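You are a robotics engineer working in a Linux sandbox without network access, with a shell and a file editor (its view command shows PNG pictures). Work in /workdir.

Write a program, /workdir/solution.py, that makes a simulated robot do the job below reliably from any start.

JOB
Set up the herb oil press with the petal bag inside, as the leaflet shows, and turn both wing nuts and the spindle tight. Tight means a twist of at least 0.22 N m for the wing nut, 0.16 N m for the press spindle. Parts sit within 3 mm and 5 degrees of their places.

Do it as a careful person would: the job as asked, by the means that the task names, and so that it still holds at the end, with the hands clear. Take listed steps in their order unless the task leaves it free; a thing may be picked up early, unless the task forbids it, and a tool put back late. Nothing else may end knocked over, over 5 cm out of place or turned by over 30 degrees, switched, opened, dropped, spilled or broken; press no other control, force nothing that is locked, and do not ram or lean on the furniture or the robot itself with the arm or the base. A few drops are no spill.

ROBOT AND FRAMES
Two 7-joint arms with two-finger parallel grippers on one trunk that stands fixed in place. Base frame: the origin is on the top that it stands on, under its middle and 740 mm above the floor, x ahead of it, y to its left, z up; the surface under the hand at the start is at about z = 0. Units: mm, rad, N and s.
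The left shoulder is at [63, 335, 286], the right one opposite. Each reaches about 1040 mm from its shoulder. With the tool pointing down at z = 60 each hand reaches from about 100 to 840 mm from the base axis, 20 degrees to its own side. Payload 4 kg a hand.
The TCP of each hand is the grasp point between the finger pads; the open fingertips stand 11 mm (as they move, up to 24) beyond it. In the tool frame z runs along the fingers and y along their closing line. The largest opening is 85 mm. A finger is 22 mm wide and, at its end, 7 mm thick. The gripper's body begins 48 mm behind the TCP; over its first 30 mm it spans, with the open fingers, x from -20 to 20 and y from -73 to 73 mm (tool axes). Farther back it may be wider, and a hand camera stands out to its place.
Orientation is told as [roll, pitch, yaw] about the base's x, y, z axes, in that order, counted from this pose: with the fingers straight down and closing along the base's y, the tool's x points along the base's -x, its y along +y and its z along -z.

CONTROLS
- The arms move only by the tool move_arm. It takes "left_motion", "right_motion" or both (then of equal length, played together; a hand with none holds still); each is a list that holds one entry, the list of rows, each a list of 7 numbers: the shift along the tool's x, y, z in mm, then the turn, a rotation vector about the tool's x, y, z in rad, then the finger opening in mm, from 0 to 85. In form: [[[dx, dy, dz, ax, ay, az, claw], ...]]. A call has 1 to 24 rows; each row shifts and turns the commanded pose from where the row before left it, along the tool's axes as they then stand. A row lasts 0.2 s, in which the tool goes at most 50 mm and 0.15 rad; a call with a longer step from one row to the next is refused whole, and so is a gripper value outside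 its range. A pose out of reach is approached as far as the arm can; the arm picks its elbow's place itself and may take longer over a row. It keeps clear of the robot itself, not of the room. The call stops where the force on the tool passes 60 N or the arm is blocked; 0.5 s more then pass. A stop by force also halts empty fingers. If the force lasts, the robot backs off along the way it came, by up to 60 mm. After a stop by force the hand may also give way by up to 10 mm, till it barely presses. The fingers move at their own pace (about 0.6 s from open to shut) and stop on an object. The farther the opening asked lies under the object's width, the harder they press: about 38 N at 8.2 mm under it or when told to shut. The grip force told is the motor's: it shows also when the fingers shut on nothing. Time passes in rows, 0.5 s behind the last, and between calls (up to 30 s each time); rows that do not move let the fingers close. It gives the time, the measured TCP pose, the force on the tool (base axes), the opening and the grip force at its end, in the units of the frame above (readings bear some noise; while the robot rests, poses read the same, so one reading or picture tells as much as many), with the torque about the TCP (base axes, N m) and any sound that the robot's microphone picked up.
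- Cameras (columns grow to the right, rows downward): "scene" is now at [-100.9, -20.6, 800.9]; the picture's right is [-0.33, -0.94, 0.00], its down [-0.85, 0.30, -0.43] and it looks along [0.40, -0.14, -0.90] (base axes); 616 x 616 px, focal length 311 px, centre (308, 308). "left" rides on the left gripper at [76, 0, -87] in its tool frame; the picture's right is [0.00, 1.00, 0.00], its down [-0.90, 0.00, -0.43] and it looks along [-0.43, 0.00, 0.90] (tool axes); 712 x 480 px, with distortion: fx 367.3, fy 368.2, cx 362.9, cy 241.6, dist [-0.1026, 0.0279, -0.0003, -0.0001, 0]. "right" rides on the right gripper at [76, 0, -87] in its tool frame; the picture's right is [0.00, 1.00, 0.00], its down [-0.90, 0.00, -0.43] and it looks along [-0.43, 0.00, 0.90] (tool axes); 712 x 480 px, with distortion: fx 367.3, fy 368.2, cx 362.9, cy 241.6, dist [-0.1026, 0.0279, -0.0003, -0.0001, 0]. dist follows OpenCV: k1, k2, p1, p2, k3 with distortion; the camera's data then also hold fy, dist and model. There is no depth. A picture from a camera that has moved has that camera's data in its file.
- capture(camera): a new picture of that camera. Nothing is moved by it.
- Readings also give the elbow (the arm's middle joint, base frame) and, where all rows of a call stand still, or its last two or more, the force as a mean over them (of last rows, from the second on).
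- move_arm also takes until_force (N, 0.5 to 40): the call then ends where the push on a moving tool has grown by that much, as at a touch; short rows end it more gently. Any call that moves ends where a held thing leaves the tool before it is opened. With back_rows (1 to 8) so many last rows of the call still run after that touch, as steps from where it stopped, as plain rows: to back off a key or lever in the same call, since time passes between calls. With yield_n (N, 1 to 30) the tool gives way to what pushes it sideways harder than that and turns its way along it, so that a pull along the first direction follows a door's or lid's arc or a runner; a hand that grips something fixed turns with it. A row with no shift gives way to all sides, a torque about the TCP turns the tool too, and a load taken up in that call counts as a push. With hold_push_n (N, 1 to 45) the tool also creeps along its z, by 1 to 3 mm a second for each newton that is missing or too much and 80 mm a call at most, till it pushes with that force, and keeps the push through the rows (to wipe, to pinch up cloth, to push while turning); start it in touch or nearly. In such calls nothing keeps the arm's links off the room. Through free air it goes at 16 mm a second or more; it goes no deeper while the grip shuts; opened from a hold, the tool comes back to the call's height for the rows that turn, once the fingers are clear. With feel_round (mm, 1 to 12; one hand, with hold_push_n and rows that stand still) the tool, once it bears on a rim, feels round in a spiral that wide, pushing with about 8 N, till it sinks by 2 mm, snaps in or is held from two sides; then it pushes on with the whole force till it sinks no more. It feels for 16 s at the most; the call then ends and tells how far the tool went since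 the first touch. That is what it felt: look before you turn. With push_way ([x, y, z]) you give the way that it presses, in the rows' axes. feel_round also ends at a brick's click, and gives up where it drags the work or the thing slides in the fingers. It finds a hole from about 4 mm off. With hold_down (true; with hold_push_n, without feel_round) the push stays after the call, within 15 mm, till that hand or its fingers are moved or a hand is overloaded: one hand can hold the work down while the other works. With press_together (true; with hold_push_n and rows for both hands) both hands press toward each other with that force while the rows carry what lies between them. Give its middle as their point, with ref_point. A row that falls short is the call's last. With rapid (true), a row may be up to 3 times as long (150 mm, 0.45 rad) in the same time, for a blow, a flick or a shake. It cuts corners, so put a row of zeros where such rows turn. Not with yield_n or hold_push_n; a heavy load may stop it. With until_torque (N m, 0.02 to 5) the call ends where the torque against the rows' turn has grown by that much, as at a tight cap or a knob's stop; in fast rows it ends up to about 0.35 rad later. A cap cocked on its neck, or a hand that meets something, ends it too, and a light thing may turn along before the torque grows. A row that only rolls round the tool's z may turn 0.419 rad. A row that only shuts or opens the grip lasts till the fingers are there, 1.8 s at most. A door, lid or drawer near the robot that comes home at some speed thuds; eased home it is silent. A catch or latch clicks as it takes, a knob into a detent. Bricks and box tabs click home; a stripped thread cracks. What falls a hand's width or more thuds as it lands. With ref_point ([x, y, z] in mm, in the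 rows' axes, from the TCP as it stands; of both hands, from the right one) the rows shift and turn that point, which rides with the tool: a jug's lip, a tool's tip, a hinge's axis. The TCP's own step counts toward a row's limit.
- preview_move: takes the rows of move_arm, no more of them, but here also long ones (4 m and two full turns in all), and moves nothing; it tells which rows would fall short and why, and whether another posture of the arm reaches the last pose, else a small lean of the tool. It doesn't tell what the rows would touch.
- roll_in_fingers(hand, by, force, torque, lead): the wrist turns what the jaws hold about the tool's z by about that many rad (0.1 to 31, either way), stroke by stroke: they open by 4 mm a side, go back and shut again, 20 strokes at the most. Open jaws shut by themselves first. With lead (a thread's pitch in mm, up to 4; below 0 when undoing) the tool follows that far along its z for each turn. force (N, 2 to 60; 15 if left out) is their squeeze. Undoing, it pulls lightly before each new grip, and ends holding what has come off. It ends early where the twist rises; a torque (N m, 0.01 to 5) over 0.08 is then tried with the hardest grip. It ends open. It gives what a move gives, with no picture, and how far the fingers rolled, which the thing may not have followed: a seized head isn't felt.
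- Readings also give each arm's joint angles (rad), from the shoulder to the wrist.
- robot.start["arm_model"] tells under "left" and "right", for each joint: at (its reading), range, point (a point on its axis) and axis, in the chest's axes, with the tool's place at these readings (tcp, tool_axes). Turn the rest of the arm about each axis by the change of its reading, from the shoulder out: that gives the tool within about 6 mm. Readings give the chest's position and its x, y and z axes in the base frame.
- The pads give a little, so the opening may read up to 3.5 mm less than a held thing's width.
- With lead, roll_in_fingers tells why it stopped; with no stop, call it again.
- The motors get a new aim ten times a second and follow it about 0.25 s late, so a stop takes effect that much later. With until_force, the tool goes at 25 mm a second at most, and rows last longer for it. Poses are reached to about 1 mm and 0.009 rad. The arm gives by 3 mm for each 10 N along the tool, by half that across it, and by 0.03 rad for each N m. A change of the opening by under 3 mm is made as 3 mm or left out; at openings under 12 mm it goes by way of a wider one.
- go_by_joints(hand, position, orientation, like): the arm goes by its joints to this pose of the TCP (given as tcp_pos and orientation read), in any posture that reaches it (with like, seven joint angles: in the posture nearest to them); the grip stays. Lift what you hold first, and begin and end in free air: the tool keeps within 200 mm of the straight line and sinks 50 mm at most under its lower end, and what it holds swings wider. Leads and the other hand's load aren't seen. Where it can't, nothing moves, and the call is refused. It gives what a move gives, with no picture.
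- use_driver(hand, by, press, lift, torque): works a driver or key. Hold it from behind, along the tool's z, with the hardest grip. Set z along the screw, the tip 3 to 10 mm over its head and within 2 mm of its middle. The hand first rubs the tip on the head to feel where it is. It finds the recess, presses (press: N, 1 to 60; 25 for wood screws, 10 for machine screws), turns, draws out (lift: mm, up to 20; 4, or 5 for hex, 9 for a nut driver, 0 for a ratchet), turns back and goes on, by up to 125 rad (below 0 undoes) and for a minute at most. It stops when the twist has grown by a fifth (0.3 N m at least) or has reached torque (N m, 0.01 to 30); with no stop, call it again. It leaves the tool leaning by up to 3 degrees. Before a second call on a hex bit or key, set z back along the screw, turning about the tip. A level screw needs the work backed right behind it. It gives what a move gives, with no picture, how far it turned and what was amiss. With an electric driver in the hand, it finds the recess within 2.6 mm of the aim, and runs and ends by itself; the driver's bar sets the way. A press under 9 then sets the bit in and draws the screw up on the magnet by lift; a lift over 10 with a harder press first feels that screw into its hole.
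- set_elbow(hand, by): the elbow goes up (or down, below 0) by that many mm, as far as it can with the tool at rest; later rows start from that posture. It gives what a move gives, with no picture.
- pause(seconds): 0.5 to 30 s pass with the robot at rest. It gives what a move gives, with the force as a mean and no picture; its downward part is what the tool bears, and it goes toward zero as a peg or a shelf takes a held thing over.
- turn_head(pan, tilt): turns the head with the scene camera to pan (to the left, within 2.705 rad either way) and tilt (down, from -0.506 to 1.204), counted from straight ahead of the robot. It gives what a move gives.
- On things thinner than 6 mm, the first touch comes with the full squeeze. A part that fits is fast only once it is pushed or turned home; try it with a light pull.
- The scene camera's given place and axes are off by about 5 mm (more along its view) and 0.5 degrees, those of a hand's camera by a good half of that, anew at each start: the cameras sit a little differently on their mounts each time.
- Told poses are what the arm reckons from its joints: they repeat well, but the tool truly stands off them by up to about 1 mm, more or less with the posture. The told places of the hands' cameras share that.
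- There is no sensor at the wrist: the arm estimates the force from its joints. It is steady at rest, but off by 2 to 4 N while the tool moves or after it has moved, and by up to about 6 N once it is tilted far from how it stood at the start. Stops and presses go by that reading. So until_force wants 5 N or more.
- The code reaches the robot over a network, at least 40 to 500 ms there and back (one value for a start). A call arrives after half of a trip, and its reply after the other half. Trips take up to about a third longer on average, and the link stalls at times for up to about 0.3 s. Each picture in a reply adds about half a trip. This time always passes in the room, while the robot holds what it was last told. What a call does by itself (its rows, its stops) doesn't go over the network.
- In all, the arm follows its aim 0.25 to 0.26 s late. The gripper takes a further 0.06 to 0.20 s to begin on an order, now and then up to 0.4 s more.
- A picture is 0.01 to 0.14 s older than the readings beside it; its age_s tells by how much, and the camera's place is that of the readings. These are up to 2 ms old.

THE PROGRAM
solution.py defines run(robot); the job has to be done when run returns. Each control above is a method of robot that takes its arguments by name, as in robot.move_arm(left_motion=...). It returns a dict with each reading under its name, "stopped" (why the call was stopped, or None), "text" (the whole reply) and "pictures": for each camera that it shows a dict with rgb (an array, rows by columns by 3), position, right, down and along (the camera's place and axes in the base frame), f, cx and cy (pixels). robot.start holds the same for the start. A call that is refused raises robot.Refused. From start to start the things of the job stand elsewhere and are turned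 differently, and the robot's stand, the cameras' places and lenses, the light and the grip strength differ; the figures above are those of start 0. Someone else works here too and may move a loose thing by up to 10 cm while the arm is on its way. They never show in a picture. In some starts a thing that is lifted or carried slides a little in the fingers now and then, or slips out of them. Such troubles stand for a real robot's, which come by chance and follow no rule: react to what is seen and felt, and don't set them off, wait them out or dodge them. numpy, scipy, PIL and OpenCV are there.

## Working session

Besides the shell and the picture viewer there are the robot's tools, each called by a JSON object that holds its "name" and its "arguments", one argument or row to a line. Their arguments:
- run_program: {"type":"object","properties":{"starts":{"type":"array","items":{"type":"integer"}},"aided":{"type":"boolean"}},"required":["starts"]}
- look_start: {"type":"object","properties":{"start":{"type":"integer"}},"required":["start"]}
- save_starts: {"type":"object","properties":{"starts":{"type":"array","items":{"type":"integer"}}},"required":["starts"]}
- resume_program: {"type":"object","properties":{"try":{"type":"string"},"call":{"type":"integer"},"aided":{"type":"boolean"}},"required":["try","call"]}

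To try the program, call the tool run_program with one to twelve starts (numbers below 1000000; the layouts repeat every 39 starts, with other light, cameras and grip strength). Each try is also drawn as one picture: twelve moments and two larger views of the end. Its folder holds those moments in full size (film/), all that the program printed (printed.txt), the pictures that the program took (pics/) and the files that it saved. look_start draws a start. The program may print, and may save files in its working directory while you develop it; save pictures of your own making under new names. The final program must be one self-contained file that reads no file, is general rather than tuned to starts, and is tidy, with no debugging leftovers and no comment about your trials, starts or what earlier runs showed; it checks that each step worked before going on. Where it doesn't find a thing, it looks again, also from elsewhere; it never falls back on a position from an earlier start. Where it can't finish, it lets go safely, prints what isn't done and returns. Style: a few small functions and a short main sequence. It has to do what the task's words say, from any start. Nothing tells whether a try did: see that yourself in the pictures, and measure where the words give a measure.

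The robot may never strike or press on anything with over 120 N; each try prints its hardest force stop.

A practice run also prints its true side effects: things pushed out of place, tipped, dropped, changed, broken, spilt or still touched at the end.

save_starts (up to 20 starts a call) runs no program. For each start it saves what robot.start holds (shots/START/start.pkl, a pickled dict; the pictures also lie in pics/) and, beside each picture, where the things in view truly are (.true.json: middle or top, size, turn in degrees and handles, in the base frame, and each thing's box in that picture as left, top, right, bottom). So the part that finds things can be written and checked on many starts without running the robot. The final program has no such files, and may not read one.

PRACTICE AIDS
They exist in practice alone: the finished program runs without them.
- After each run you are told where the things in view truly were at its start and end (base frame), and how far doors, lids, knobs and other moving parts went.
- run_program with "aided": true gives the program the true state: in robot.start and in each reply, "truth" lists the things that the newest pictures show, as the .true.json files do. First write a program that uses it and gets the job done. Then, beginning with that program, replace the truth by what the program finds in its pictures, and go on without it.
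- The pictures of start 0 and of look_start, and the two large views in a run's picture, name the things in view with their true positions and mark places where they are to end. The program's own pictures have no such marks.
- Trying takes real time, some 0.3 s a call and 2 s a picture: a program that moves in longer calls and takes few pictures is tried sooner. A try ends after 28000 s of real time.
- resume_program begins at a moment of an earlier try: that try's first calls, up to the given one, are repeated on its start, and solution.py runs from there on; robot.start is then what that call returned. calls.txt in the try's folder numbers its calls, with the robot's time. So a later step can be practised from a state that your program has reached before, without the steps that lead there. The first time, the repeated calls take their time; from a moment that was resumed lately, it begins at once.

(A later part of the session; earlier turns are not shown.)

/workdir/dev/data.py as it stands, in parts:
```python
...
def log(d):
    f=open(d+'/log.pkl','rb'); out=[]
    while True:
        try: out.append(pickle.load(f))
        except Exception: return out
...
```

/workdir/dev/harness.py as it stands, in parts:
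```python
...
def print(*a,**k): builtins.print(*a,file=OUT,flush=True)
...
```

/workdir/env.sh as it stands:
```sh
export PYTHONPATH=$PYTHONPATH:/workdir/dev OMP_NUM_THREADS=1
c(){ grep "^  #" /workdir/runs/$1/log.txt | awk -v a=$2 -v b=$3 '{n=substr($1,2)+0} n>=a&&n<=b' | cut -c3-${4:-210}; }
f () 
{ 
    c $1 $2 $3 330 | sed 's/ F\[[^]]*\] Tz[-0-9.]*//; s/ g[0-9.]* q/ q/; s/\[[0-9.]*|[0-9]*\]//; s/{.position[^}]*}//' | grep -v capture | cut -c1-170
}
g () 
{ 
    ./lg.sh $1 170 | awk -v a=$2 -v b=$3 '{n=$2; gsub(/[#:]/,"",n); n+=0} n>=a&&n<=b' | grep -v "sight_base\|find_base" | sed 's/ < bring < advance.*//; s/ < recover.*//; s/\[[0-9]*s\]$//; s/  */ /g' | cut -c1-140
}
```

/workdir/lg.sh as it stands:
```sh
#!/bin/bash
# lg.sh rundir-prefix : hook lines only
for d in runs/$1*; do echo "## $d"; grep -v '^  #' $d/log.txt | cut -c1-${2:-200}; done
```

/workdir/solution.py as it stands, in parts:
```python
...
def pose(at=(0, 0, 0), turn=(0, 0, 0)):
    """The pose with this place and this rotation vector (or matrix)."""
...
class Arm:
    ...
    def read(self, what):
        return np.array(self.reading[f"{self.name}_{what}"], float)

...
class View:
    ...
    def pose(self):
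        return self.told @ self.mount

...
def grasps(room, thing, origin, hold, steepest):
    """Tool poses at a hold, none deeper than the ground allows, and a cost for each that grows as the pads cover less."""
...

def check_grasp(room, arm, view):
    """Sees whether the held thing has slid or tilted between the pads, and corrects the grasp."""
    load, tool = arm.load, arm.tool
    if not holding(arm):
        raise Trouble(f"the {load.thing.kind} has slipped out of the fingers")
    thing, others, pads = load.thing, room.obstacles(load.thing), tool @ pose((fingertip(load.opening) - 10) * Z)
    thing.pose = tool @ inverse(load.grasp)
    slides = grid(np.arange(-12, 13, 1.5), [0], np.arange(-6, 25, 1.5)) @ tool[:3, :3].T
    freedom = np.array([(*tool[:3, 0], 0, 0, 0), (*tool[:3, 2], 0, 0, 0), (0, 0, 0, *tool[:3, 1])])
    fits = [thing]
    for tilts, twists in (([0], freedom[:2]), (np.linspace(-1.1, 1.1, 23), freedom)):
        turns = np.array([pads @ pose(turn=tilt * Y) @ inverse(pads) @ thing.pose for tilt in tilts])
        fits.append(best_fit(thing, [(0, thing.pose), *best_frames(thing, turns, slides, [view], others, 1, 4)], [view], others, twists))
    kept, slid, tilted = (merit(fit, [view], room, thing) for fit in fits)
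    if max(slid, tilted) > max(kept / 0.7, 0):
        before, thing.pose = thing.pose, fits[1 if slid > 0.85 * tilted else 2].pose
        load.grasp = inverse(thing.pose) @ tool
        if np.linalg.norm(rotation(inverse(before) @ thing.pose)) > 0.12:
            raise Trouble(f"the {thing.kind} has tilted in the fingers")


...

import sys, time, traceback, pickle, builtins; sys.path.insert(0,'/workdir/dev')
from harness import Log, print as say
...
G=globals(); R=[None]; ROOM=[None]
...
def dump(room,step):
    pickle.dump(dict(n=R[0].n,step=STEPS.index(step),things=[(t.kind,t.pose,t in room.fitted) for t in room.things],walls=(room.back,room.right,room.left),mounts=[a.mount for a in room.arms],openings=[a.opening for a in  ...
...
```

```bash
cd /workdir && cat src/03_vision.py
```

```text
# ---------------------------------------------------------------- pictures

EDGE_BINS = 8
IN_PLACE = np.zeros((1, 3))
CHANCE = 0.35      # about this share of a misplaced model's edges meets an edge all the same
WOOD = (0.21, 0.32)
PALETTE = {        # the logarithms of red / green, green / blue and brightness against the table's, and their spreads
    "wood": ((0, 0, -0.05), (0.05, 0.07, 0.25)),
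    "board": ((-0.27, -0.25, -0.08), (0.05, 0.06, 0.22)),
    "white": ((-0.2, -0.3, 0.54), (0.05, 0.06, 0.2)),
    "dark": ((-0.22, -0.27, -0.9), (0.05, 0.06, 0.3)),
    "brown": ((0.01, -0.15, -0.85), (0.06, 0.07, 0.3)),
    "green": ((-0.49, -0.14, -0.35), (0.07, 0.06, 0.3)),
    "yellow": ((0.04, 0.45, -0.3), (0.08, 0.16, 0.4)),
}


def hand_model(tool, opening):
    """What of a hand hides things from its camera."""
    tip, y = fingertip(opening), opening / 2
    sides = [prism for side in (-1, 1) for prism in (block(26, 16, tip - 45, tip + 1.5, y=side * (y + 7)),
                                                     block(42, 70, -100, tip - 36, y=side * (y + 32)))]
    return Thing("hand", tool, [*sides, block(44, 90, -100, -46)])


class View:
    """A picture without distortion, and where it was taken from."""

    def __init__(self, picture, mount=None, hand=None):
        axes = Rotation.from_matrix(np.c_[picture["right"], picture["down"], picture["along"]]).as_matrix()
        self.told, self.mount, self.hand = pose(picture["position"], axes), pose() if mount is None else mount, hand
        self.focal = np.array([picture["f"], picture.get("fy", picture["f"])])
        self.centre = np.array([picture["cx"], picture["cy"]]) - 0.5
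        lens = np.c_[np.r_[np.diag(self.focal), [[0, 0]]], [*self.centre, 1]]
        self.rgb = cv2.undistort(np.float32(picture["rgb"]), lens, np.array(picture.get("dist", [0] * 5), float))
        self.smooth = cv2.GaussianBlur(self.rgb, (0, 0), 0.8)
        self.size = np.array(self.rgb.shape[1::-1])

    @property
    def pose(self):
        return self.told @ self.mount

    @property
    def eye(self):
        return self.pose[:3, 3]

    def project(self, points):
        local = (points - self.eye) @ self.pose[:3, :3]
        return local[..., :2] / np.maximum(local[..., 2:], 1) * self.focal + self.centre

    def slopes(self, points):
        """How the pixels of points change as the points move: 2 x 3 numbers for each."""
        return np.stack([self.project(points + 0.5 * axis) - self.project(points - 0.5 * axis) for axis in (X, Y, Z)], -1)

    def shows(self, points, things=()):
        """Which points are in the picture and not behind the hand or one of the things."""
        pixels = self.project(points)
        shown = ((pixels > 4) & (pixels < self.size - 5)).all(-1)
        for thing in [*things, *filter(None, [self.hand])]:
            shown[shown] = ~thing.hides(points[shown], self.eye)
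        return shown

    def uncovered(self, room):
        """Which pixels look onto the table past the hand and the known things."""
        columns, rows = (np.arange(1.5, size, 4) for size in self.size)
        rays = np.c_[(grid(columns, rows) - self.centre) / self.focal, np.ones(len(columns) * len(rows))] @ self.pose[:3, :3].T
        points = self.eye + rays * self.eye[2] / np.maximum(-rays[:, 2:], 0.2)
        shown = (self.shows(points, room.obstacles()) & (room.to_walls(points) > 5)).reshape(len(columns), -1)
        return cv2.resize(cv2.erode(np.float32(shown.T), np.ones((3, 3))), tuple(self.size))

    def sample(self, image, pixels):
        flat = np.float32(pixels).reshape(-1, pixels.shape[-2], 2)
        values = cv2.remap(image, flat, None, cv2.INTER_LINEAR, borderMode=cv2.BORDER_REPLICATE)
        return values.reshape(pixels.shape[:-1] + image.shape[2:])

    @cached_property
    def colours(self):
        """Each pixel's place in the palette, which is counted from the table's colour in this picture."""
        tones = np.log(self.smooth + 12) @ np.float32([(1, 0, 1 / 3), (-1, 1, 1 / 3), (0, -1, 1 / 3)])
        table = grid(np.arange(0, 620, 12), np.arange(-600, 600, 12), [0])
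        samples, wood = self.sample(tones, self.project(table[self.shows(table), None]))[:, 0], np.array([*WOOD, 5])
        for reach in (0.17, 0.1):
            near = np.linalg.norm(samples[:, :2] - wood[:2], axis=1) < reach
            wood = np.median(samples[near], 0) if near.sum() > 10 else wood
        return np.argmin([(((tones - np.float32(wood + tone)) / np.float32(spread)) ** 2).sum(-1)
                          for tone, spread in PALETTE.values()], 0).astype(np.uint8)

    def coloured(self, colour):
        return np.float32(self.colours == list(PALETTE).index(colour))

    @cached_property
    def edginess(self):
        """For each direction across an edge, how sure it is (0 to 1) that a pixel lies on such an edge."""
        dx, dy = (cv2.Scharr(self.smooth, -1, *order) / 32 for order in ((1, 0), (0, 1)))
        xx, yy, xy = (dx * dx).mean(2), (dy * dy).mean(2), (dx * dy).mean(2)
        strength = np.sqrt(xx + yy) / (cv2.blur(self.smooth.mean(2), (5, 5)) + 40)
        strength = np.maximum(strength - 0.6 * cv2.blur(strength, (7, 7)), 0)
        sure = strength ** 2 / (strength ** 2 + 0.016 ** 2)
        across = np.arctan2(2 * xy, xx - yy)
        return np.array([sure * np.exp(2.5 * (np.cos(across - angle) - 1))
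                         for angle in np.arange(EDGE_BINS, dtype=np.float32) * np.float32(2 * np.pi / EDGE_BINS)])


def seen_edges(thing, frames, view, others=()):
    """For each frame: the middles of the thing's edge pieces, their normals in the picture, and their weights.

    A weight is the piece's visible length in pixels; a crease between two visible faces counts for less.
    """
    eyes, lines, creased = moved(inverse(frames), [view.eye]), [], []
    for prism in thing.prisms:
        lines.append(prism.edges(eyes[:, 0]))
        creased.append(prism.distance(lines[-1].mean(2) + unit(lines[-1].mean(2) - eyes)) < -0.01)
    lines = np.concatenate(lines, 1)
    middles, ends = lines.mean(2), [view.project(moved(frames, lines[:, :, end])) for end in (0, 1)]
    points = moved(frames, middles)
    shown = ~np.any([prism.hides(middles, eyes) for prism in thing.prisms], 0)
    shown[shown] = view.shows(points[shown], others)
    along = ends[1] - ends[0]
    return points, unit(along[..., ::-1] * (1, -1)), np.linalg.norm(along, axis=-1) * shown * np.where(np.hstack(creased), 0.2, 1)


def edge_bins(normals):
    return np.round(np.arctan2(normals[..., 1], normals[..., 0]) * EDGE_BINS / np.pi).astype(int) % EDGE_BINS


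def edge_support(thing, frames, shifts, views, others, slack):
    """For each frame and shift, the length of the model's edges that have an edge within `slack` mm, and of all in view."""
    found, length = np.zeros((len(frames), len(shifts))), np.full((len(frames), 1), 1e-6)
    middle = moved(frames, [thing.centre]).mean((0, 1))
    for view in views:
        points, normals, weights = seen_edges(thing, frames, view, others)
        if not weights.any():
            continue
        keep = np.argsort(-weights, axis=1)[:, :(weights > 0).sum(1).max()]
        pixels, bins, weights = (values[np.arange(len(frames))[:, None], keep] for values in
                                 (np.clip(view.project(points), 0, view.size - 1), edge_bins(normals), weights))
        slopes = view.slopes(middle)
        steps, scale = np.round(shifts @ slopes.T).astype(int), np.linalg.norm(slopes, 2)
        reach, pad = int(np.clip(round(slack * scale), 1, 6)), np.abs(steps).max() + 1
        low, high = pixels.min((0, 1)).astype(int), pixels.max((0, 1)).astype(int) + 2 * pad + 1
        window = np.pad(view.edginess[:, max(low[1] - pad, 0):high[1] - pad, max(low[0] - pad, 0):high[0] - pad],
                        [(0, 0), *((max(pad - low[i], 0), pad + 1) for i in (1, 0))])
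        window = np.array([cv2.blur(cv2.dilate(layer, np.ones((2 * reach + 1,) * 2, np.uint8)), (3, 3)) for layer in window])
        columns, rows = np.moveaxis(np.round(pixels).astype(int) - low + pad, -1, 0)
        index = (bins * window.shape[1] + rows) * window.shape[2] + columns
        values = window.ravel()[index[:, None] + (steps @ (1, window.shape[2]))[:, None]]
        found += (values @ np.float32(weights)[..., None])[..., 0] / scale
        length += weights.sum(1, keepdims=True) / scale
    return found, length


def edge_offsets(view, pixels, normals, reach):
    """How far along their normals from pixels the picture's nearest clear edge lies, and how clear it is."""
    offsets = np.arange(-reach - 1.5, reach + 1.6, 0.5)
    colours = view.sample(view.smooth, pixels[:, None] + offsets[:, None] * normals[:, None])
    contrast = np.linalg.norm(colours[:, 2:] - colours[:, :-2], axis=-1)
    before, here, after, offsets = contrast[:, :-2], contrast[:, 1:-1], contrast[:, 2:], offsets[2:-2]
    sure = here / (here + 0.05 * (colours.mean((1, 2))[:, None] + 40))
    merit = np.where((here >= before) & (here > after), sure ** 3 * np.exp(-1.5 * (offsets / reach) ** 2), 0)
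    best = np.arange(len(pixels)), merit.argmax(1)
    between = 0.25 * (after - before)[best] / np.maximum((2 * here - before - after)[best], 1e-6)
    return offsets[best[1]] + np.clip(between, -0.25, 0.25), sure[best] ** 3 * (merit[best] > 0)


FREE, UPRIGHT, FLAT = np.eye(6), np.eye(6)[[0, 1, 2, 5]], np.eye(6)[[0, 1, 5]]


def refine(thing, frame, views, others=(), freedom=FREE):
    """Moves a frame till the model's edges lie on the pictures'; `freedom` has the twists about its middle that are allowed."""
    for slack in (4.5, 3.3, 2.5, 1.8, 1.3, 1, 0.8):
        middle, found = moved(frame, [thing.centre])[0], []
        for view in views:
            points, normals, lengths = (values[0] for values in seen_edges(thing, frame[None], view, others))
            points, normals, lengths = points[lengths > 0], normals[lengths > 0], lengths[lengths > 0]
            if len(points):
                reach = np.clip(slack * np.linalg.norm(view.slopes(middle), 2), 1.5, 10)
                pulls = (normals[:, None] @ view.slopes(points))[:, 0]
                offsets, sure = edge_offsets(view, view.project(points), normals, reach)
                found.append((np.c_[pulls, np.cross(points - middle, pulls) / 20] @ freedom.T, offsets,
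                              sure * lengths, np.full(len(points), reach)))
        if not found:
            break
        (rows, offsets, weights, reaches), step = map(np.concatenate, zip(*found)), np.zeros(len(freedom))
        for strictness in (1, 2, 3):
            weighted = rows.T * (weights / (1 + (strictness * (offsets - rows @ step) / reaches) ** 2) ** 2)
            step = np.linalg.solve(weighted @ rows + 0.3 * np.eye(len(freedom)), weighted @ offsets)
        twist = step @ freedom
        frame = pose(middle + twist[:3], twist[3:] / 20) @ pose(-middle) @ frame
    return frame


def grid(*axes):
    return np.stack(np.meshgrid(*axes, indexing="ij"), -1).reshape(-1, len(axes))


def evidence(found, length):
    return found - CHANCE * length


def best_frames(thing, frames, shifts, views, others, slack, count):
    """The frames that fit the pictures best, each at its best shift, as (evidence, frame)."""
    merits = evidence(*edge_support(thing, frames, shifts, views, others, slack))
    return [(merits[i].max(), pose(shifts[merits[i].argmax()]) @ frames[i]) for i in np.argsort(-merits.max(1))[:count]]


def support(thing, views, others=()):
    """The share of the thing's visible edges that the pictures show where the model has them."""
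    found, length = edge_support(thing, thing.pose[None], IN_PLACE, views, others, 0.7)
    return float(found[0, 0] / length[0, 0])


def best_fit(thing, guesses, views, others=(), freedom=FREE):
    """The thing at that one of the rated guesses which fits best once refined."""
    fits = np.array([refine(thing, frame, views, others, freedom) for _, frame in guesses])
    return thing.at(best_frames(thing, fits, IN_PLACE, views, others, 0.7, 1)[0][1])


def calibrate(views, base):
    """Finds how a hand's camera truly sits on its mount, and where the base is, from views of it all round."""
    marks, steps = base.corners[[0, 1, 2, 3, -1, -56 * 3 - 1]], np.arange(-33, 34, 3)
    for _ in range(2):
        starts = np.array([base.pose @ pose(z * Z, yaw * Z) for z in (-8, 0, 8) for yaw in (-0.05, 0, 0.05)])
        fits = [best_fit(base, best_frames(base, starts, grid(steps, steps, [0]), [view], (), 1.5, 3), [view]) for view in views]
        seen = [(view.told, inverse(view.pose) @ fit.pose) for view, fit in zip(views, fits) if support(fit, [view]) > 0.72]
        if len(seen) < 3:
            return False

        def unpacked(x):
            return pose(x[:3], x[3:6] / 100), base.pose @ pose((*x[6:8], 0), x[8] / 100 * Z)

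        def misses(x):
            mount, frame = unpacked(x)
            apart_by = [moved(told @ mount @ local, marks) - moved(frame, marks) for told, local in seen]
            return np.r_[np.ravel(apart_by), 0.05 * x[:3], 0.5 * x[3:6]]

        result = least_squares(misses, np.zeros(9), loss="soft_l1")
        views[0].mount[:], base.pose = unpacked(result.x)
        if len(seen) == len(views) and np.abs(result.fun[:-6]).max() < 2:
            break
    return np.abs(result.fun[:-6]).max() < 3


LEANING, LYING = [(0.33, 0)], [(1.2, 0), (1.57, 0)]
ATTITUDES = {                                           # how things come to rest: tilt, and spin about their own axis
    "dish": [(0, 0), *LEANING],
    "cylinder": [(0, 0), *LEANING, *LYING],
    "bag": [(0, 0), *LEANING, *LYING],
    "piston": [(0, 0), *LEANING, (1.6, 0), (1.95, 0)],
    "sleeve": [(0, 0), *LYING],
    "crossbar": [(0, 0), (0.15, 0), (0.3, 0), (0.35, np.pi / 2), (1.57, np.pi / 2)],
    "nut": [(0, 0), (np.pi, 0), *((tilt, np.pi / 2 + roll) for tilt in (1.2, 1.57, 1.9) for roll in (-0.9, -0.3, 0.3, 0.9, 1.57))],
    "spindle": [(0, 0), (1.15, 0), (1.33, 0), (1.55, 0), (np.pi, 0)],
}


def search(kind, spot, views, others):
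    """The thing of this kind that fits the pictures best with its coloured part about a spot on the table."""
    thing, guesses = Thing(kind, pose()), []
    steps = 3 * (np.arange(-8, 9) if kind == "cylinder" else np.arange(-5, 6))
    shifts = grid(steps, steps, (0, BOARD_TOP, 17)[:2 + (kind == "crossbar")])
    marked = np.vstack([prism.corners for prism in thing.prisms if prism.colour]).mean(0)
    for tilt, spin in ATTITUDES[kind]:
        count = 1 if np.sin(tilt) < 0.01 and all(prism.round for prism in thing.prisms) else int(np.clip(thing.radius, 24, 72))
        turns = Rotation.from_euler("ZYZ", grid(np.arange(count) * 2 * np.pi / count, [tilt], [spin])).as_matrix()
        frames = np.array([pose((*(spot[:2] - (turn @ marked)[:2]), -(thing.corners @ turn[2]).min()), turn) for turn in turns])
        guesses += best_frames(thing, frames, shifts, views, others, 1.8, 2)
    guesses = sorted(guesses, key=lambda guess: -guess[0])[:10]
    for _ in range(int(thing.radius / 22)):
        guesses = best_frames(thing, np.array([frame for _, frame in guesses]), grid(steps, steps, [0]), views, others, 1.8, 10)
    return best_fit(thing, guesses[:6], views, others)


def likely_spots(kind, views, room):
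    """Places on the table where the views agree on the kind's colour, or on detail that no known thing explains."""
    model = Thing(kind, pose())
    colour = next(prism.colour for prism in model.prisms if prism.colour)
    axes = np.arange(60, room.back, 4), np.arange(room.right, room.left, 4), (18, 35, 75)
    points, sums = grid(*axes).reshape(len(axes[0]), -1, 3), 0
    for view in views:
        unknown = view.uncovered(room)
        cue = view.coloured(colour) + cv2.blur(view.edginess.max(0), (5, 5))
        sums = sums + view.sample(np.dstack([cue * unknown, unknown]), view.project(points))
    sums = sums.reshape(len(axes[0]), -1, 3, 2)
    blur = min(model.radius, 50) / 10
    rating = ndimage.gaussian_filter(sums[..., 0] / (sums[..., 1] + 1), (blur, blur, 0)).max(2)
    peaks = np.argwhere(rating == ndimage.maximum_filter(rating, 7))
    peaks = sorted(peaks, key=lambda peak: -rating[tuple(peak)])[:7]
    return [(rating[i, j], np.array([axes[0][i], axes[1][j], 20.0])) for i, j in peaks]


def best_rectangles(top_view, size, count=1):
    """The poses of rectangles inside which a top view of the table is high, and around which it is low."""
    reach = int(np.hypot(*size) / 8) + 8
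    cells, ratings = 4 * grid(*[np.arange(-reach, reach + 1)] * 2), []
    yaws = np.arange(-np.pi / 2, np.pi / 2, 0.05)
    for yaw in yaws:
        beyond = (np.abs(cells @ pose(turn=yaw * Z)[:2, :2]) - np.divide(size, 2)).max(1).reshape(2 * reach + 1, -1)
        inside, around = (beyond < 0) & (beyond > -40), (beyond > 0) & (beyond < 20)
        ratings.append(cv2.filter2D(top_view, -1, inside / inside.sum() - around / around.sum()))
    ratings, found = np.array(ratings), []
    for _ in range(count):
        turn, i, j = np.unravel_index(ratings.argmax(), ratings.shape)
        found.append(pose(TOP_VIEW[i, j], yaws[turn] * Z))
        ratings[:, np.linalg.norm(TOP_VIEW - TOP_VIEW[i, j], axis=-1) < min(size)] = -np.inf
    return found


TOP_VIEW = grid(np.arange(0, 900, 4), np.arange(-900, 900, 4), [5]).reshape(225, 450, 3)


def read_scene(view):
    """The table's edges, the press base, the boards and the leaflet, from a picture of the head's camera."""
    wood, board, green = (view.sample(view.coloured(colour), view.project(TOP_VIEW)) for colour in ("wood", "board", "green"))
    patches = ndimage.label(ndimage.binary_opening(wood > 0.5, iterations=2))[0]
    table = TOP_VIEW[np.bincount(patches.ravel())[patches] * (patches > 0) > 1200]
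    (_, right, _), (back, left, _) = np.percentile(table, (0.3, 99.7), axis=0)
    things = [Thing("base", raised(best_rectangles(green, (180, 120))[0], -5))]
    things += [Thing("board", raised(frame, -5)) for frame in best_rectangles(board - wood, (270, 240), 2)]
    leaflet, steps = Thing("leaflet", pose()), np.arange(-15, 16, 6)
    frames = np.array([pose((x, y, 0), yaw * Z) for x, y, yaw in grid(np.arange(back - 85, 380, -36), np.arange(right + 200, left - 200, 36), (-0.1, 0, 0.1))])
    things.append(best_fit(leaflet, best_frames(leaflet, frames, grid(steps, steps, [0]), [view], (), 5, 4), [view], (), FLAT))
    return Room(things, back, right, left)


def find_walls(views, room):
    """Moves each wall to a little inside the line near it at which close pictures show the table's wood ending."""
    offsets, found = np.arange(-50, 51, 2), []
    for way, far, along in ((X, room.back, np.outer(np.arange(room.right + 60, room.left - 60, 10), Y)),
                            *((side * Y, side * far, np.outer(np.arange(0, room.back - 60, 10), X))
                              for side, far in ((-1, room.right), (1, room.left)))):
        lines = along[:, None] + np.outer(far + offsets, way)
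        tones = np.vstack([np.log(view.sample(view.smooth, view.project(lines)) + 12)[view.shows(lines, room.obstacles()).all(1)]
                           for view in views])
        steps = np.linalg.norm(tones[:, 2:] - tones[:, :-2], axis=-1)
        found.append(far - 10 + (offsets[1 + np.median(steps, 0).argmax()] if len(steps) > 8 else -15))
    room.back, room.right, room.left = found[0], -found[1], found[2]


def nearest_views(views, spot, room, count=3):
    """The views that show a spot best."""
    shown = [view for view in views if view.shows(spot + 20 * np.array([X, -X, Y, -Y]), room.all("column", "leaflet")).all()]
    return sorted(shown, key=lambda view: np.linalg.norm(view.eye - spot) + 3 * np.linalg.norm((view.eye - spot)[:2]))[:count]


def refit(thing, views, room, span, freedom=FLAT):
    """The thing at the place within a span of its last one where it fits the pictures best."""
    others, steps = room.obstacles(thing), np.linspace(-span, span, 11)
    starts = np.array([thing.pose @ pose(turn=yaw * Z) for yaw in np.linspace(-0.4, 0.4, 5) * span / thing.radius])
    return best_fit(thing, best_frames(thing, starts, grid(steps, steps, [0]), views, others, span / 8, 3), views, others, freedom)


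def find_fixtures(views, room):
    """Fits the boards and the leaflet closely, and finds the board that bears the spindle's holder and the pegs."""
    for thing in room.all("board", "leaflet"):
        thing.pose = refit(thing, views, room, 40 if thing.kind == "leaflet" else 15).pose
    frames = np.array([board.pose @ pose(turn=yaw * Z) for board in room.all("board") for yaw in (0, np.pi)])
    frame = best_frames(Thing("pegs", pose()), frames, IN_PLACE, views, room.obstacles(), 1.5, 1)[0][1]
    room.things += [Thing("pegs", frame), Thing("holder", frame @ HOLDER)]


PARTS = {"crossbar": 1, "dish": 1, "piston": 1, "bag": 1, "nut": 2, "cylinder": 1, "spindle": 1, "sleeve": 2}
FAIR = {"bag": 0.4, "spindle": 0.52, "sleeve": 0.66}      # the least support of a true fit, where it isn't 0.58


def convincing(fit, views, room, share=1.0, instead_of=None):
    return support(fit, views, room.obstacles(instead_of)) > share * FAIR.get(fit.kind, 0.58)


def identify(room, views):
    """Adds to the room those of the missing parts that the pictures show."""
    for kind, count in PARTS.items():
        for _ in range(count - len(room.all(kind))):
            fits = []
            for rating, spot in likely_spots(kind, views, room):
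                near = nearest_views(views, spot, room)
                thing = near and search(kind, spot, near, room.obstacles())
                if thing and convincing(thing, near, room) and distance(room.obstacles(), thing.middle[None])[0] > 0:
                    fits.append((support(thing, near, room.obstacles()) + 0.3 * rating, thing))
                    if convincing(thing, near, room, 1.22):
                        break
            room.things += [thing for _, thing in sorted(fits, key=lambda fit: fit[0])[-1:]]


def merit(thing, views, room, without):
    return best_frames(thing, thing.pose[None], IN_PLACE, views, room.obstacles(without), 0.7, 1)[0][0]


def fit_closely(thing, views, room):
    """The pose at which a part fits close pictures best; quite upright, if it is nearly so."""
    others = room.obstacles(thing)
    marked = moved(thing.pose, np.vstack([prism.corners for prism in thing.prisms if prism.colour])).mean(0)
    fits = [refit(thing, views, room, 6, FREE), search(thing.kind, marked, views, others)]
    best = max(fits, key=lambda fit: merit(fit, views, room, thing))
    frame = turned_over(best) if thing.kind in REVERSIBLE and best.pose[2, 2] < 0 else best.pose
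    if frame[2, 2] > 0.93:
        erect = pose(best.middle, yaw_of(frame) * Z) @ pose(-thing.centre)
        erect = thing.at(refine(thing, erect, views, others, UPRIGHT))
        if thing.kind == "spindle" or merit(erect, views, room, thing) > 0.9 * merit(best, views, room, thing):
            return erect.pose
    return frame
```

```bash
cd /workdir && cat dev/replay.py dev/lib.py dev/resume.py /tmp/t10.py; sed -n 1,253p src/01_shapes.py | grep -n "^def \|^class \|    def " | cut -c1-140
```

```text
"""dev: pictures and room states of a hooked run"""
import sys,pickle,types,glob; sys.path.insert(0,'/workdir/dev')
from lib import *
def state(d,n):
    f=[f for f in sorted(glob.glob(d+'/state_*.pkl')) if int(f[-8:-4])<=n][-1]; S=pickle.load(open(f,'rb'))
    robot=types.SimpleNamespace(start=S['start']); things=[Thing(k,p) for k,p,_ in S['things']]
    room=Room(things,*S['walls'],[Arm(robot,h) for h in('left','right')],[t for t,s in zip(things,S['things']) if s[2]])
    L=log(d); last=[r for _,_,r in L[:n+1] if 'time_s' in r and 'left_tcp_pos' in r][-1]
    for a,m,o in zip(room.arms,S['mounts'],S['openings']): a.mount=m; a.reading=last; a.opening=o
    return room,STEPS[S['step']]
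_cache={}
def view(d,n,room):
    """the view of call n (a capture)"""
    if d not in _cache: _cache[d]=log(d)
    L=_cache[d]; caps=[i for i,l in enumerate(L) if l[0]=='capture']; assert n in caps,[c for c in caps if abs(c-n)<9]
    files=[f for f in sorted(glob.glob(d+'/pics/*.png'),key=lambda f:int(f.split('/')[-1].split('_')[0])) if '/000_' not in f]
    cam=L[n][1]['camera']; p=dict(L[n][2]['pictures'][cam]); p['rgb']=cv2.imread(files[caps.index(n)])[...,::-1].copy()
    if cam=='scene': return View(p)
    r=[r for _,_,r in L[:n] if 'left_tcp_pos' in r][-1]; a=[a for a in room.arms if a.name==cam][0]
    v=View(p,a.mount,hand_model(tool_of(r,cam),r[cam+'_opening'])); v.truth=L[n][2].get('truth'); v.tool=tool_of(r,cam); return v
def captures(d,a,b):
    if d not in _cache: _cache[d]=log(d)
    return [i for i,l in enumerate(_cache[d]) if l[0]=='capture' and a<=i<=b]
"""dev: the program's sources as a module, plus drawing"""
import glob,sys,time
sys.path.insert(0,'/workdir/dev')
exec(compile(''.join(open(f).read() for f in sorted(glob.glob('/workdir/src/0*.py'))),'/tmp/lib_src.py','exec'))
open('/tmp/lib_src.py','w').write(''.join(open(f).read() for f in sorted(glob.glob('/workdir/src/0*.py'))))
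from data import load,surveys,log
np.set_printoptions(precision=2,suppress=True,linewidth=200); cv2.setNumThreads(1)
def tool_of(r,h): return pose(r[h+'_tcp_pos'],Rotation.from_euler('xyz',r[h+'_orientation']).as_matrix())@DOWN
def views_of(shots,mounts):
    return [View(s['picture'],mounts.get(s['camera']),None if s['camera']=='scene' else hand_model(tool_of(s['reading'],s['camera']),s['reading'][s['camera']+'_opening'])) for s in shots]
def draw(view,things,focus=None,size=300,others=(),label='',half=None):
    if focus is None: s=1; c=view.size/2; W,H=view.size
    else:
        c=view.project(focus.middle); h=half or np.linalg.norm(view.slopes(focus.middle),2)*focus.radius*1.15; s=size/2/h; W=H=size
    M=np.array([[s,0,W/2-s*c[0]],[0,s,H/2-s*c[1]]]); im=cv2.warpAffine(view.rgb[...,::-1].copy(),M,(int(W),int(H)),flags=cv2.INTER_CUBIC)
    im=(255*(np.clip(im,0,255)/255.)**.75).astype('u1')
    for t in things:
        P,n,w=seen_edges(t,t.pose[None],view,[o for o in others if o is not t])
        for p in view.project(P[w>0])@M[:,:2].T+M[:,2]: cv2.circle(im,(int(p[0]*4),int(p[1]*4)),3,(255,0,255),-1,cv2.LINE_AA,2)
    cv2.putText(im,label,(2,12),0,.42,(0,0,0),3);cv2.putText(im,label,(2,12),0,.42,(0,255,255),1)
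    return im
def sheet(ims,cols,out='/workdir/v/a.png'):
    ims=list(ims); H=max(i.shape[0] for i in ims);W=max(i.shape[1] for i in ims)
    ims=[cv2.copyMakeBorder(i,0,H-i.shape[0],0,W-i.shape[1],0) for i in ims]
    while len(ims)%cols: ims.append(ims[0]*0)
    cv2.imwrite(out,np.vstack([np.hstack(ims[i:i+cols]) for i in range(0,len(ims),cols)]))

def restored(robot,path):
    import types
    S=pickle.load(open(path,'rb')); things=[Thing(k,p) for k,p,_ in S['things']]
    arms=[Arm(types.SimpleNamespace(start=S['start']),h) for h in('left','right')]
    room=Room(things,*S['walls'],arms,[t for t,s in zip(things,S['things']) if s[2]])
    for a,m,o in zip(arms,S['mounts'],S['openings']):
        a.robot=robot; a.mount=m; a.opening=o
        a.reading=robot.start if 'left_tcp_pos' in robot.start else robot.pause(seconds=0.5)
    return room,S['step']
def resume_run(robot,path,count=99,body=None):
    R[0]=Log(robot)
    try:
        room,first=restored(R[0],path)
        if body: return body(room)
        for step in STEPS[first:first+count]: carry_out(room,step)
        clear_hands(room)
    except Exception: say(traceback.format_exc()); builtins.print('CRASH',traceback.format_exc()[-300:])
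from offline import *
import os
for n in [int(x) for x in sys.argv[1:]]:
    room=room_of(n); o=str(n); t0=time.time(); worst=0; room.things+=[]
    for step in STEPS:
        if not room.loose(step.kind): o+=" MISSING "+step.kind; room.things.append(Thing(step.kind,room.base.pose@pose((step.x,0,step.seat)))); room.fitted.append(room.things[-1]); continue
        w=f' | {step.kind[:3]}'; odd=False; room.tried.clear()
        for i in range(3):
            for a in room.arms: put(a,a.home); a.load=None
            stage='p'
            try:
                t1=time.time(); m=next_move(room,room.loose(step.kind),step); purpose,cost,ld,place=m.purpose,m.cost-DETOURS[m.purpose],m.load,m.place; th=ld.thing; w+=f' {np.degrees(np.arccos(th.pose[2,2])):.0f}:'*(i==0); worst=max(worst,time.time()-t1); a=ld.arm; th.pose=ld.origin; tool=th.pose@ld.grasp
                w+=f" {'' if purpose=='fit' else purpose[:2]}{a.name[0].upper()}{np.degrees(lean(tool)):.0f}>{np.degrees(lean(place@ld.grasp)):.0f}"+('n' if ld.opening<ld.hold.width+9 else '')+(f'({cost:.0f})')
                odd|=purpose!='fit' or cost>10 or lean(th.pose)>.5; stage='v'
                v=viewpoint(room,a,th,[]); put(a,v); a.opening=ld.opening; stage='a'; room.way(a,backed(tool,45)); put(a,raised(tool,45)); a.load=ld; a.opening=ld.hold.width; stage='c'
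                room.way(a,raised(place@ld.grasp,30+(step.mouth-step.rest)*(purpose=='fit')+28*(purpose=='stand' and th.kind=='spindle')))
            except Trouble as e: w+=f' !!{stage}:{e}'; purpose='fit'; odd=True; th=room.loose(step.kind)[0]
            if purpose=='fit': break
            th.pose=place
        th.pose=place_for(room,step,step.seat); room.fitted.append(th); o+=w*bool(odd)
    print(o.replace('0>0',''),f'{time.time()-t0:.0f}s {worst:.0f}',flush=True)
21:class Trouble(Exception):
27:def pose(at=(0, 0, 0), turn=(0, 0, 0)):
36:def moved(frame, points):
41:def rotation(frame):
45:def unit(vectors):
49:def apart(a, b):
53:def lean(frame):
58:def yaw_of(frame):
62:def raised(frame, by):
71:class Prism:
74:    def __init__(self, low, high, radius=0, bore=0, outline=None, frame=None, colour=None):
84:    def distance(self, points):
94:    def hides(self, points, eyes, skin=0.25):
114:    def creases(self):
124:    def edges(self, eyes):
136:def pieces(a, b):
141:def polygon(radius, count):
146:def block(length, width, low, high, x=0, y=0, colour=None):
151:def rod(radius, low, high, x=0, y=0, bore=0, colour=None):
155:def upright(outline, thickness, yaw=0.0, colour=None):
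187:class Thing:
190:    def __init__(self, kind, frame, prisms=None):
196:    def at(self, frame):
199:    def skin(self):
204:    def middle(self):
207:    def hides(self, points, eye):
216:    def distance(self, points, within=40.0):
227:def distance(things, points, within=40.0):
234:def fingertip(opening):
239:def hand_spheres(opening):
```

```bash
cd /workdir && cat dev/harness.py; sed -n 1,60p dev/data.py; ls src_v7; ls runs/030_start72 | head -30; diff <(cat src_v7/0*.py dev/hooks.py) solution.py | head
```

```text
"""dev only: wraps the robot, logs calls and truth"""
import time,pickle,numpy as np,builtins
OUT=open("log.txt","a")
def print(*a,**k): builtins.print(*a,file=OUT,flush=True)
class Log:
    def __init__(s,robot):
        s.r=robot; s.start=robot.start; s.Refused=robot.Refused; s.n=0; s.t0=time.time(); s.truth=robot.start.get('truth'); s.f=open('log.pkl','wb'); s.last=robot.start
        pickle.dump(('start',{},{k:v for k,v in robot.start.items() if k!='pictures'}),s.f)
    def __getattr__(s,name):
        def f(**k):
            s.n+=1; t=time.time()
            try: r=getattr(s.r,name)(**k)
            except s.Refused as e: print(f'  #{s.n} {name} REFUSED {e}'); raise
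            if r.get('truth'): s.truth=r['truth']
            pickle.dump((name,k,{a:(b if a!='pictures' else {c:{x:y for x,y in p.items() if x!='rgb'} for c,p in b.items()}) for a,b in r.items()}),s.f); s.f.flush()
            h=k.get('hand') or ('left' if 'left_motion' in k else 'right')
            if 'time_s' in r:
                s.last=r; rows=k.get(h+'_motion'); opt={a:(np.round(b,2).tolist() if not isinstance(b,str) else b) for a,b in k.items() if 'motion' not in a and a!='hand'}
                extra={a:b for a,b in r.items() if not a.startswith(('left','right','chest','head','time','text','truth','pictures','stopped'))}
                print(f"  #{s.n} t{r['time_s']} {h[0]} {name if name!='move_arm' else len(rows[0])} {opt or ''} p{r[h+'_tcp_pos']} o{r[h+'_orientation']} F{r[h+'_force']} Tz{r[h+'_torque'][2]} op{rows[0][-1][6] if rows else ''}/{r[h+'_opening']} g{r[h+'_grasp_force']} q{np.round(r[h+'_joint angles'],1).tolist()} {r['stopped'] or ''} {extra or ''} [{time.time()-t:.1f}|{time.time()-s.t0:.0f}]".replace(', ',','),flush=True)
            else: print(f"  #{s.n} {name} {k.get('camera','')} {r['text'][:200] if name!='capture' else ''} [{time.time()-t:.1f}]",flush=True)
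            return r
        return f
    def true(s,word):
        return [(t['centre'],t['yaw'],t['tilt']) for t in s.truth or [] if word in t['name']]
"""dev: loads a run's pictures and truth"""
import glob,json,pickle,cv2,numpy as np
KIND={'press base':'base','drip dish':'dish','perforated cylinder':'cylinder','petal bag':'bag','wooden piston':'piston','crossbar':'crossbar','spacer sleeve':'sleeve','wing nut':'nut','press spindle':'spindle','press leaflet':'leaflet','screw board':'sboard','dish board':'dboard'}
def log(d):
    f=open(d+'/log.pkl','rb'); out=[]
    while True:
        try: out.append(pickle.load(f))
        except Exception: return out
def load(d):
    """list of dict(camera, picture, opening, reading), truth list"""
    L=log(d); files=[f for f in sorted(glob.glob(d+'/pics/*.png')) if '/000_' not in f]; shots=[]; truth={}; last=L[0][2]
    for name,k,r in L:
        for t in r.get('truth') or []:
            if t['name'] in KIND: truth[(t['name'],tuple(t['centre']))]=dict(t,kind=KIND[t['name']])
        if 'time_s' in r and name!='capture': last=r
        if name=='capture':
            p=dict(r['pictures'][k['camera']]); f=files[len(shots)]; p['rgb']=cv2.imread(f)[...,::-1].copy()
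            shots.append(dict(camera=k['camera'],picture=p,reading=last,file=f,truth=r.get('truth')))
    return shots,list(truth.values())
def surveys(): return [d for d in sorted(glob.glob('/workdir/runs/01[89]_*')+glob.glob('/workdir/runs/020_*')) if len(glob.glob(d+'/pics/*.png'))>=18]
01_shapes.py
02_arm.py
03_vision.py
04_plan.py
05_job.py
calls.txt
film
film.png
log.pkl
log.txt
pics
printed.txt
solution.py
state_0041.pkl
state_0062.pkl
state_0085.pkl
state_0108.pkl
state_0130.pkl
state_0151.pkl
state_0175.pkl
state_0204.pkl
state_0245.pkl
state_0270.pkl
state_0307.pkl
state_0347.pkl
state_0388.pkl
state_0411.pkl
state_0435.pkl
state_0456.pkl
state_0512.pkl
```

```bash
cd /workdir && . ./env.sh && cat > dev/rerun.py <<'EOF'
"""dev: replays a hooked run offline and saves the state at each check_grasp -> runs/X/grasps.pkl"""
import sys,glob,pickle,os,cv2,numpy as np,traceback
sys.path.insert(0,'/workdir/dev')
from data import log
cv2.setNumThreads(1)
def go(d):
    src=open(d+'/solution.py').read().split('import sys, time, traceback, pickle')[0]
    import types; M=types.ModuleType('m'); sys.modules['m']=M; G=M.__dict__; exec(compile(src,'s','exec'),G)
    L=log(d); files=[f for f in sorted(glob.glob(d+'/pics/*.png'),key=lambda f:int(f.split('/')[-1].split('_')[0])) if '/000_' not in f]
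    class Done(BaseException): pass
    class Fake:
        start=L[0][2]; n=0; caps=0
        class Refused(Exception): pass
        def __getattr__(s,name):
            def f(**k):
                s.n+=1
                if s.n>=len(L) or L[s.n][0]!=name: raise Done(f'{s.n}/{len(L)} {name}')
                r=dict(L[s.n][2])
                if name=='capture':
                    c=k['camera']; r['pictures']={c:dict(r['pictures'][c],rgb=cv2.imread(files[s.caps])[...,::-1].copy())}; s.file=files[s.caps]; s.caps+=1; s.last=r
                return r
            return f
    robot=Fake(); out=[]; cg=G['check_grasp']
    def check(room,arm,view,*a):
        ld=arm.load
        out.append(dict(n=robot.n,file=robot.file,picture={a:b for a,b in robot.last['pictures'][arm.name].items() if a!='rgb'},truth=robot.last.get('truth'),mount=arm.mount.copy(),tool=arm.tool,read=float(arm.read('opening')),
            kind=ld.thing.kind,grasp=ld.grasp.copy(),opening=ld.opening,origin=ld.origin.copy(),width=ld.hold.width,others=[(t.kind,t.pose.copy()) for t in room.things if t is not ld.thing],
            by=traceback.extract_stack()[-2].name))
        return cg(room,arm,view,*a)
    G['check_grasp']=check
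    try: G['run'](robot); end='end'
    except Done as e: end=str(e)
    except Exception as e: end=repr(e)
    pickle.dump(out,open(d+'/grasps.pkl','wb')); print(d,len(out),end,robot.n,len(L),flush=True)
for d in sys.argv[1:]: go(d)
EOF
ls runs | tail -25 | tr '\n' ' '
(nohup python3 dev/rerun.py runs/030_start72 runs/030_start59 runs/030_start56 runs/030_start46 > /tmp/rr1.txt 2>&1 &) ; (nohup python3 dev/rerun.py runs/030_start65 runs/030_start50 runs/030_start69 runs/030_start47 > /tmp/rr2.txt 2>&1 &); sleep 240; cat /tmp/rr1.txt /tmp/rr2.txt
```

```text
023_start7 023_start8 024_start28 024_start29 024_start30 024_start31 024_start32 024_start33 024_start34 024_start36 024_start37 024_start38 025_start22 026_start22 027_start27 028_start27 029_start27 030_start46 030_start47 030_start50 030_start56 030_start59 030_start65 030_start69 030_start72 runs/030_start72 37 698/700 set_elbow 698 700
runs/030_start59 9 312/564 move_arm 312 564
The press is set up; both wing nuts and the spindle are tight.
runs/030_start65 51 end 1240 1241
```

```bash
cd /workdir && . ./env.sh && f 030_start65 244 275; c 030_start65 250 262 330 | grep -o "#[0-9]* \|F\[[^]]*\]" | tr '\n' ' '
```

```text
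#244 t508.2 r 5 {'until_force': 8} p[250.4,-370.3,55.7] o[0.0,-0.262,-2.843] op34.0/34.5 q[0.2,0.5,0.4,2.4,-0.1,0.5,0.6]   
#245 t509.3 r 1  p[250.2,-370.3,55.5] o[0.0,-0.26,-2.834] op34.0/34.5 q[0.2,0.5,0.4,2.4,-0.1,0.5,0.6]   
#246 t510.7 r 1  p[250.2,-370.3,55.5] o[-0.002,-0.26,-2.834] op8.0/17.6 q[0.2,0.5,0.4,2.4,-0.1,0.5,0.6]   
#247 t512.3 r 4  p[250.3,-371.3,101.2] o[0.0,-0.26,-2.834] op8.0/17.6 q[0.3,0.3,0.4,2.4,-0.0,0.7,0.5]   
#248 t516.5 r 13  p[240.3,23.8,216.6] o[0.004,-0.258,-1.707] op8.0/17.6 q[1.2,0.5,-0.0,1.6,0.1,1.3,0.3]   
#250 t518.3 r 1  p[239.3,26.6,216.6] o[-0.005,-0.26,-1.697] op8.0/17.6 q[1.1,0.5,-0.0,1.6,0.1,1.4,0.3]   
#251 t521.3 r 7 {'until_force': 6} p[238.8,26.5,191.0] o[0.005,-0.258,-1.698] op8.0/17.6 q[1.2,0.5,-0.0,1.6,0.1,1.3,0.2]   
#252 t522.3 r 1  p[240.1,25.2,189.8] o[-0.005,-0.26,-1.695] op8.0/17.6 q[1.1,0.5,-0.0,1.6,0.1,1.3,0.3]   
#253 t524.3 r 18 {'until_force': 6} p[238.8,26.1,171.3] o[0.003,-0.26,-1.698] op8.0/17.6 q[1.2,0.5,-0.0,1.6,0.1,1.2,0.2] stopped in row 6 (right hand): the force on the t
#254 t525.6 r 14 {'until_force': 6} p[238.8,26.0,171.3] o[0.005,-0.26,-1.698] op8.0/17.6 q[1.2,0.5,-0.0,1.6,0.1,1.2,0.2] stopped in row 2 (right hand): the force on the t
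#255 t527.1 r 15 {'until_force': 6} p[239.0,24.9,171.4] o[-0.005,-0.256,-1.705] op8.0/17.6 q[1.1,0.5,-0.0,1.6,0.1,1.2,0.2] stopped in row 4 (right hand): the force on the
#256 t528.6 r 15 {'until_force': 6} p[239.4,25.4,171.3] o[-0.009,-0.265,-1.695] op8.0/17.6 q[1.1,0.5,-0.0,1.6,0.1,1.2,0.2] stopped in row 3 (right hand): the force on the
#257 t530.1 r 15 {'until_force': 6} p[239.3,25.9,171.1] o[0.002,-0.264,-1.698] op8.0/17.6 q[1.1,0.5,-0.0,1.6,0.1,1.2,0.2] stopped in row 3 (right hand): the force on the 
#258 t531.5 r 3  p[241.5,25.6,194.1] o[0.005,-0.264,-1.698] op8.0/17.6 q[1.1,0.5,-0.0,1.6,0.1,1.3,0.2]   
#260 t533.2 r 1  p[239.3,25.8,195.0] o[0.003,-0.257,-1.705] op8.0/17.6 q[1.1,0.5,-0.0,1.6,0.1,1.3,0.2]   
#261 t534.4 r 2 {'until_force': 6} p[239.3,26.0,189.7] o[0.004,-0.26,-1.703] op8.0/17.6 q[1.1,0.5,-0.0,1.6,0.1,1.3,0.2]   
#262 t535.5 r 1  p[239.6,26.1,191.0] o[-0.005,-0.26,-1.693] op8.0/17.6 q[1.1,0.5,-0.0,1.6,0.1,1.3,0.3]   
#263 t537.5 r 18 {'until_force': 6} p[239.3,25.4,170.9] o[0.003,-0.258,-1.703] op8.0/17.6 q[1.1,0.5,-0.0,1.6,0.1,1.2,0.2] stopped in row 6 (right hand): the force on the 
#264 t538.9 r 14 {'until_force': 6} p[239.6,25.5,170.9] o[-0.002,-0.258,-1.698] op8.0/17.6 q[1.1,0.5,-0.0,1.6,0.1,1.2,0.2] stopped in row 3 (right hand): the force on the
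#265 t540.3 r 15 {'until_force': 6} p[239.1,25.4,170.9] o[-0.002,-0.267,-1.697] op8.0/17.6 q[1.1,0.5,-0.0,1.6,0.1,1.2,0.2] stopped in row 3 (right hand): the force on the
#266 t541.8 r 15 {'until_force': 6} p[239.7,25.6,170.9] o[-0.003,-0.258,-1.696] op8.0/17.6 q[1.1,0.5,-0.0,1.6,0.1,1.2,0.2] stopped in row 3 (right hand): the force on the
#267 t543.3 r 15 {'until_force': 6} p[239.4,25.8,170.9] o[0.005,-0.257,-1.698] op8.0/17.6 q[1.1,0.5,-0.0,1.6,0.1,1.2,0.2] stopped in row 3 (right hand): the force on the 
#268 t544.8 r 3  p[240.5,26.0,195.2] o[0.007,-0.257,-1.7] op8.0/17.6 q[1.1,0.5,-0.0,1.6,0.1,1.3,0.2]   
#270 t546.4 r 1  p[237.2,25.8,194.7] o[-0.004,-0.258,-1.705] op8.0/17.6 q[1.1,0.5,-0.0,1.6,0.1,1.3,0.2]   
#271 t547.7 r 2 {'until_force': 6} p[238.3,25.9,190.2] o[-0.002,-0.267,-1.696] op8.0/17.6 q[1.1,0.5,-0.0,1.6,0.1,1.3,0.2]   
#272 t548.7 r 1  p[236.9,24.5,190.3] o[0.007,-0.256,-1.699] op8.0/17.6 q[1.1,0.5,-0.0,1.6,0.1,1.3,0.2]   
#273 t549.7 r 1  p[237.1,26.1,190.3] o[0.007,-0.257,-1.7] op8.0/17.6 q[1.1,0.5,-0.0,1.6,0.1,1.3,0.2]   
#274 t551.7 r 18 {'until_force': 6} p[237.9,26.1,171.1] o[-0.002,-0.258,-1.696] op8.0/17.6 q[1.1,0.5,-0.0,1.6,0.1,1.2,0.2] stopped in row 6 (right hand): the force on the
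#275 t553.3 r 15 {'until_force': 6} p[237.5,25.8,171.1] o[0.009,-0.253,-1.7] op8.0/17.6 q[1.1,0.5,-0.0,1.6,0.1,1.2,0.2] stopped in row 4 (right hand): the force on the to
#250  F[0.1,0.2,-1.3] #251  F[1.4,1.2,-0.3] #252  F[1.2,0.5,0.6] #253  F[-0.1,1.2,1.0] #254  F[-0.1,1.5,1.0] #255  F[-0.2,4.0,0.8] #256  F[-2.2,2.6,0.9] #257  F[-2.3,2.2,1.0] #258  F[-0.2,1.4,1.8] #259  #260  F[0.6,2.1,2.0] #261  F[-1.2,1.3,0.7] #262  F[-0.5,-0.1,0.1] 
```

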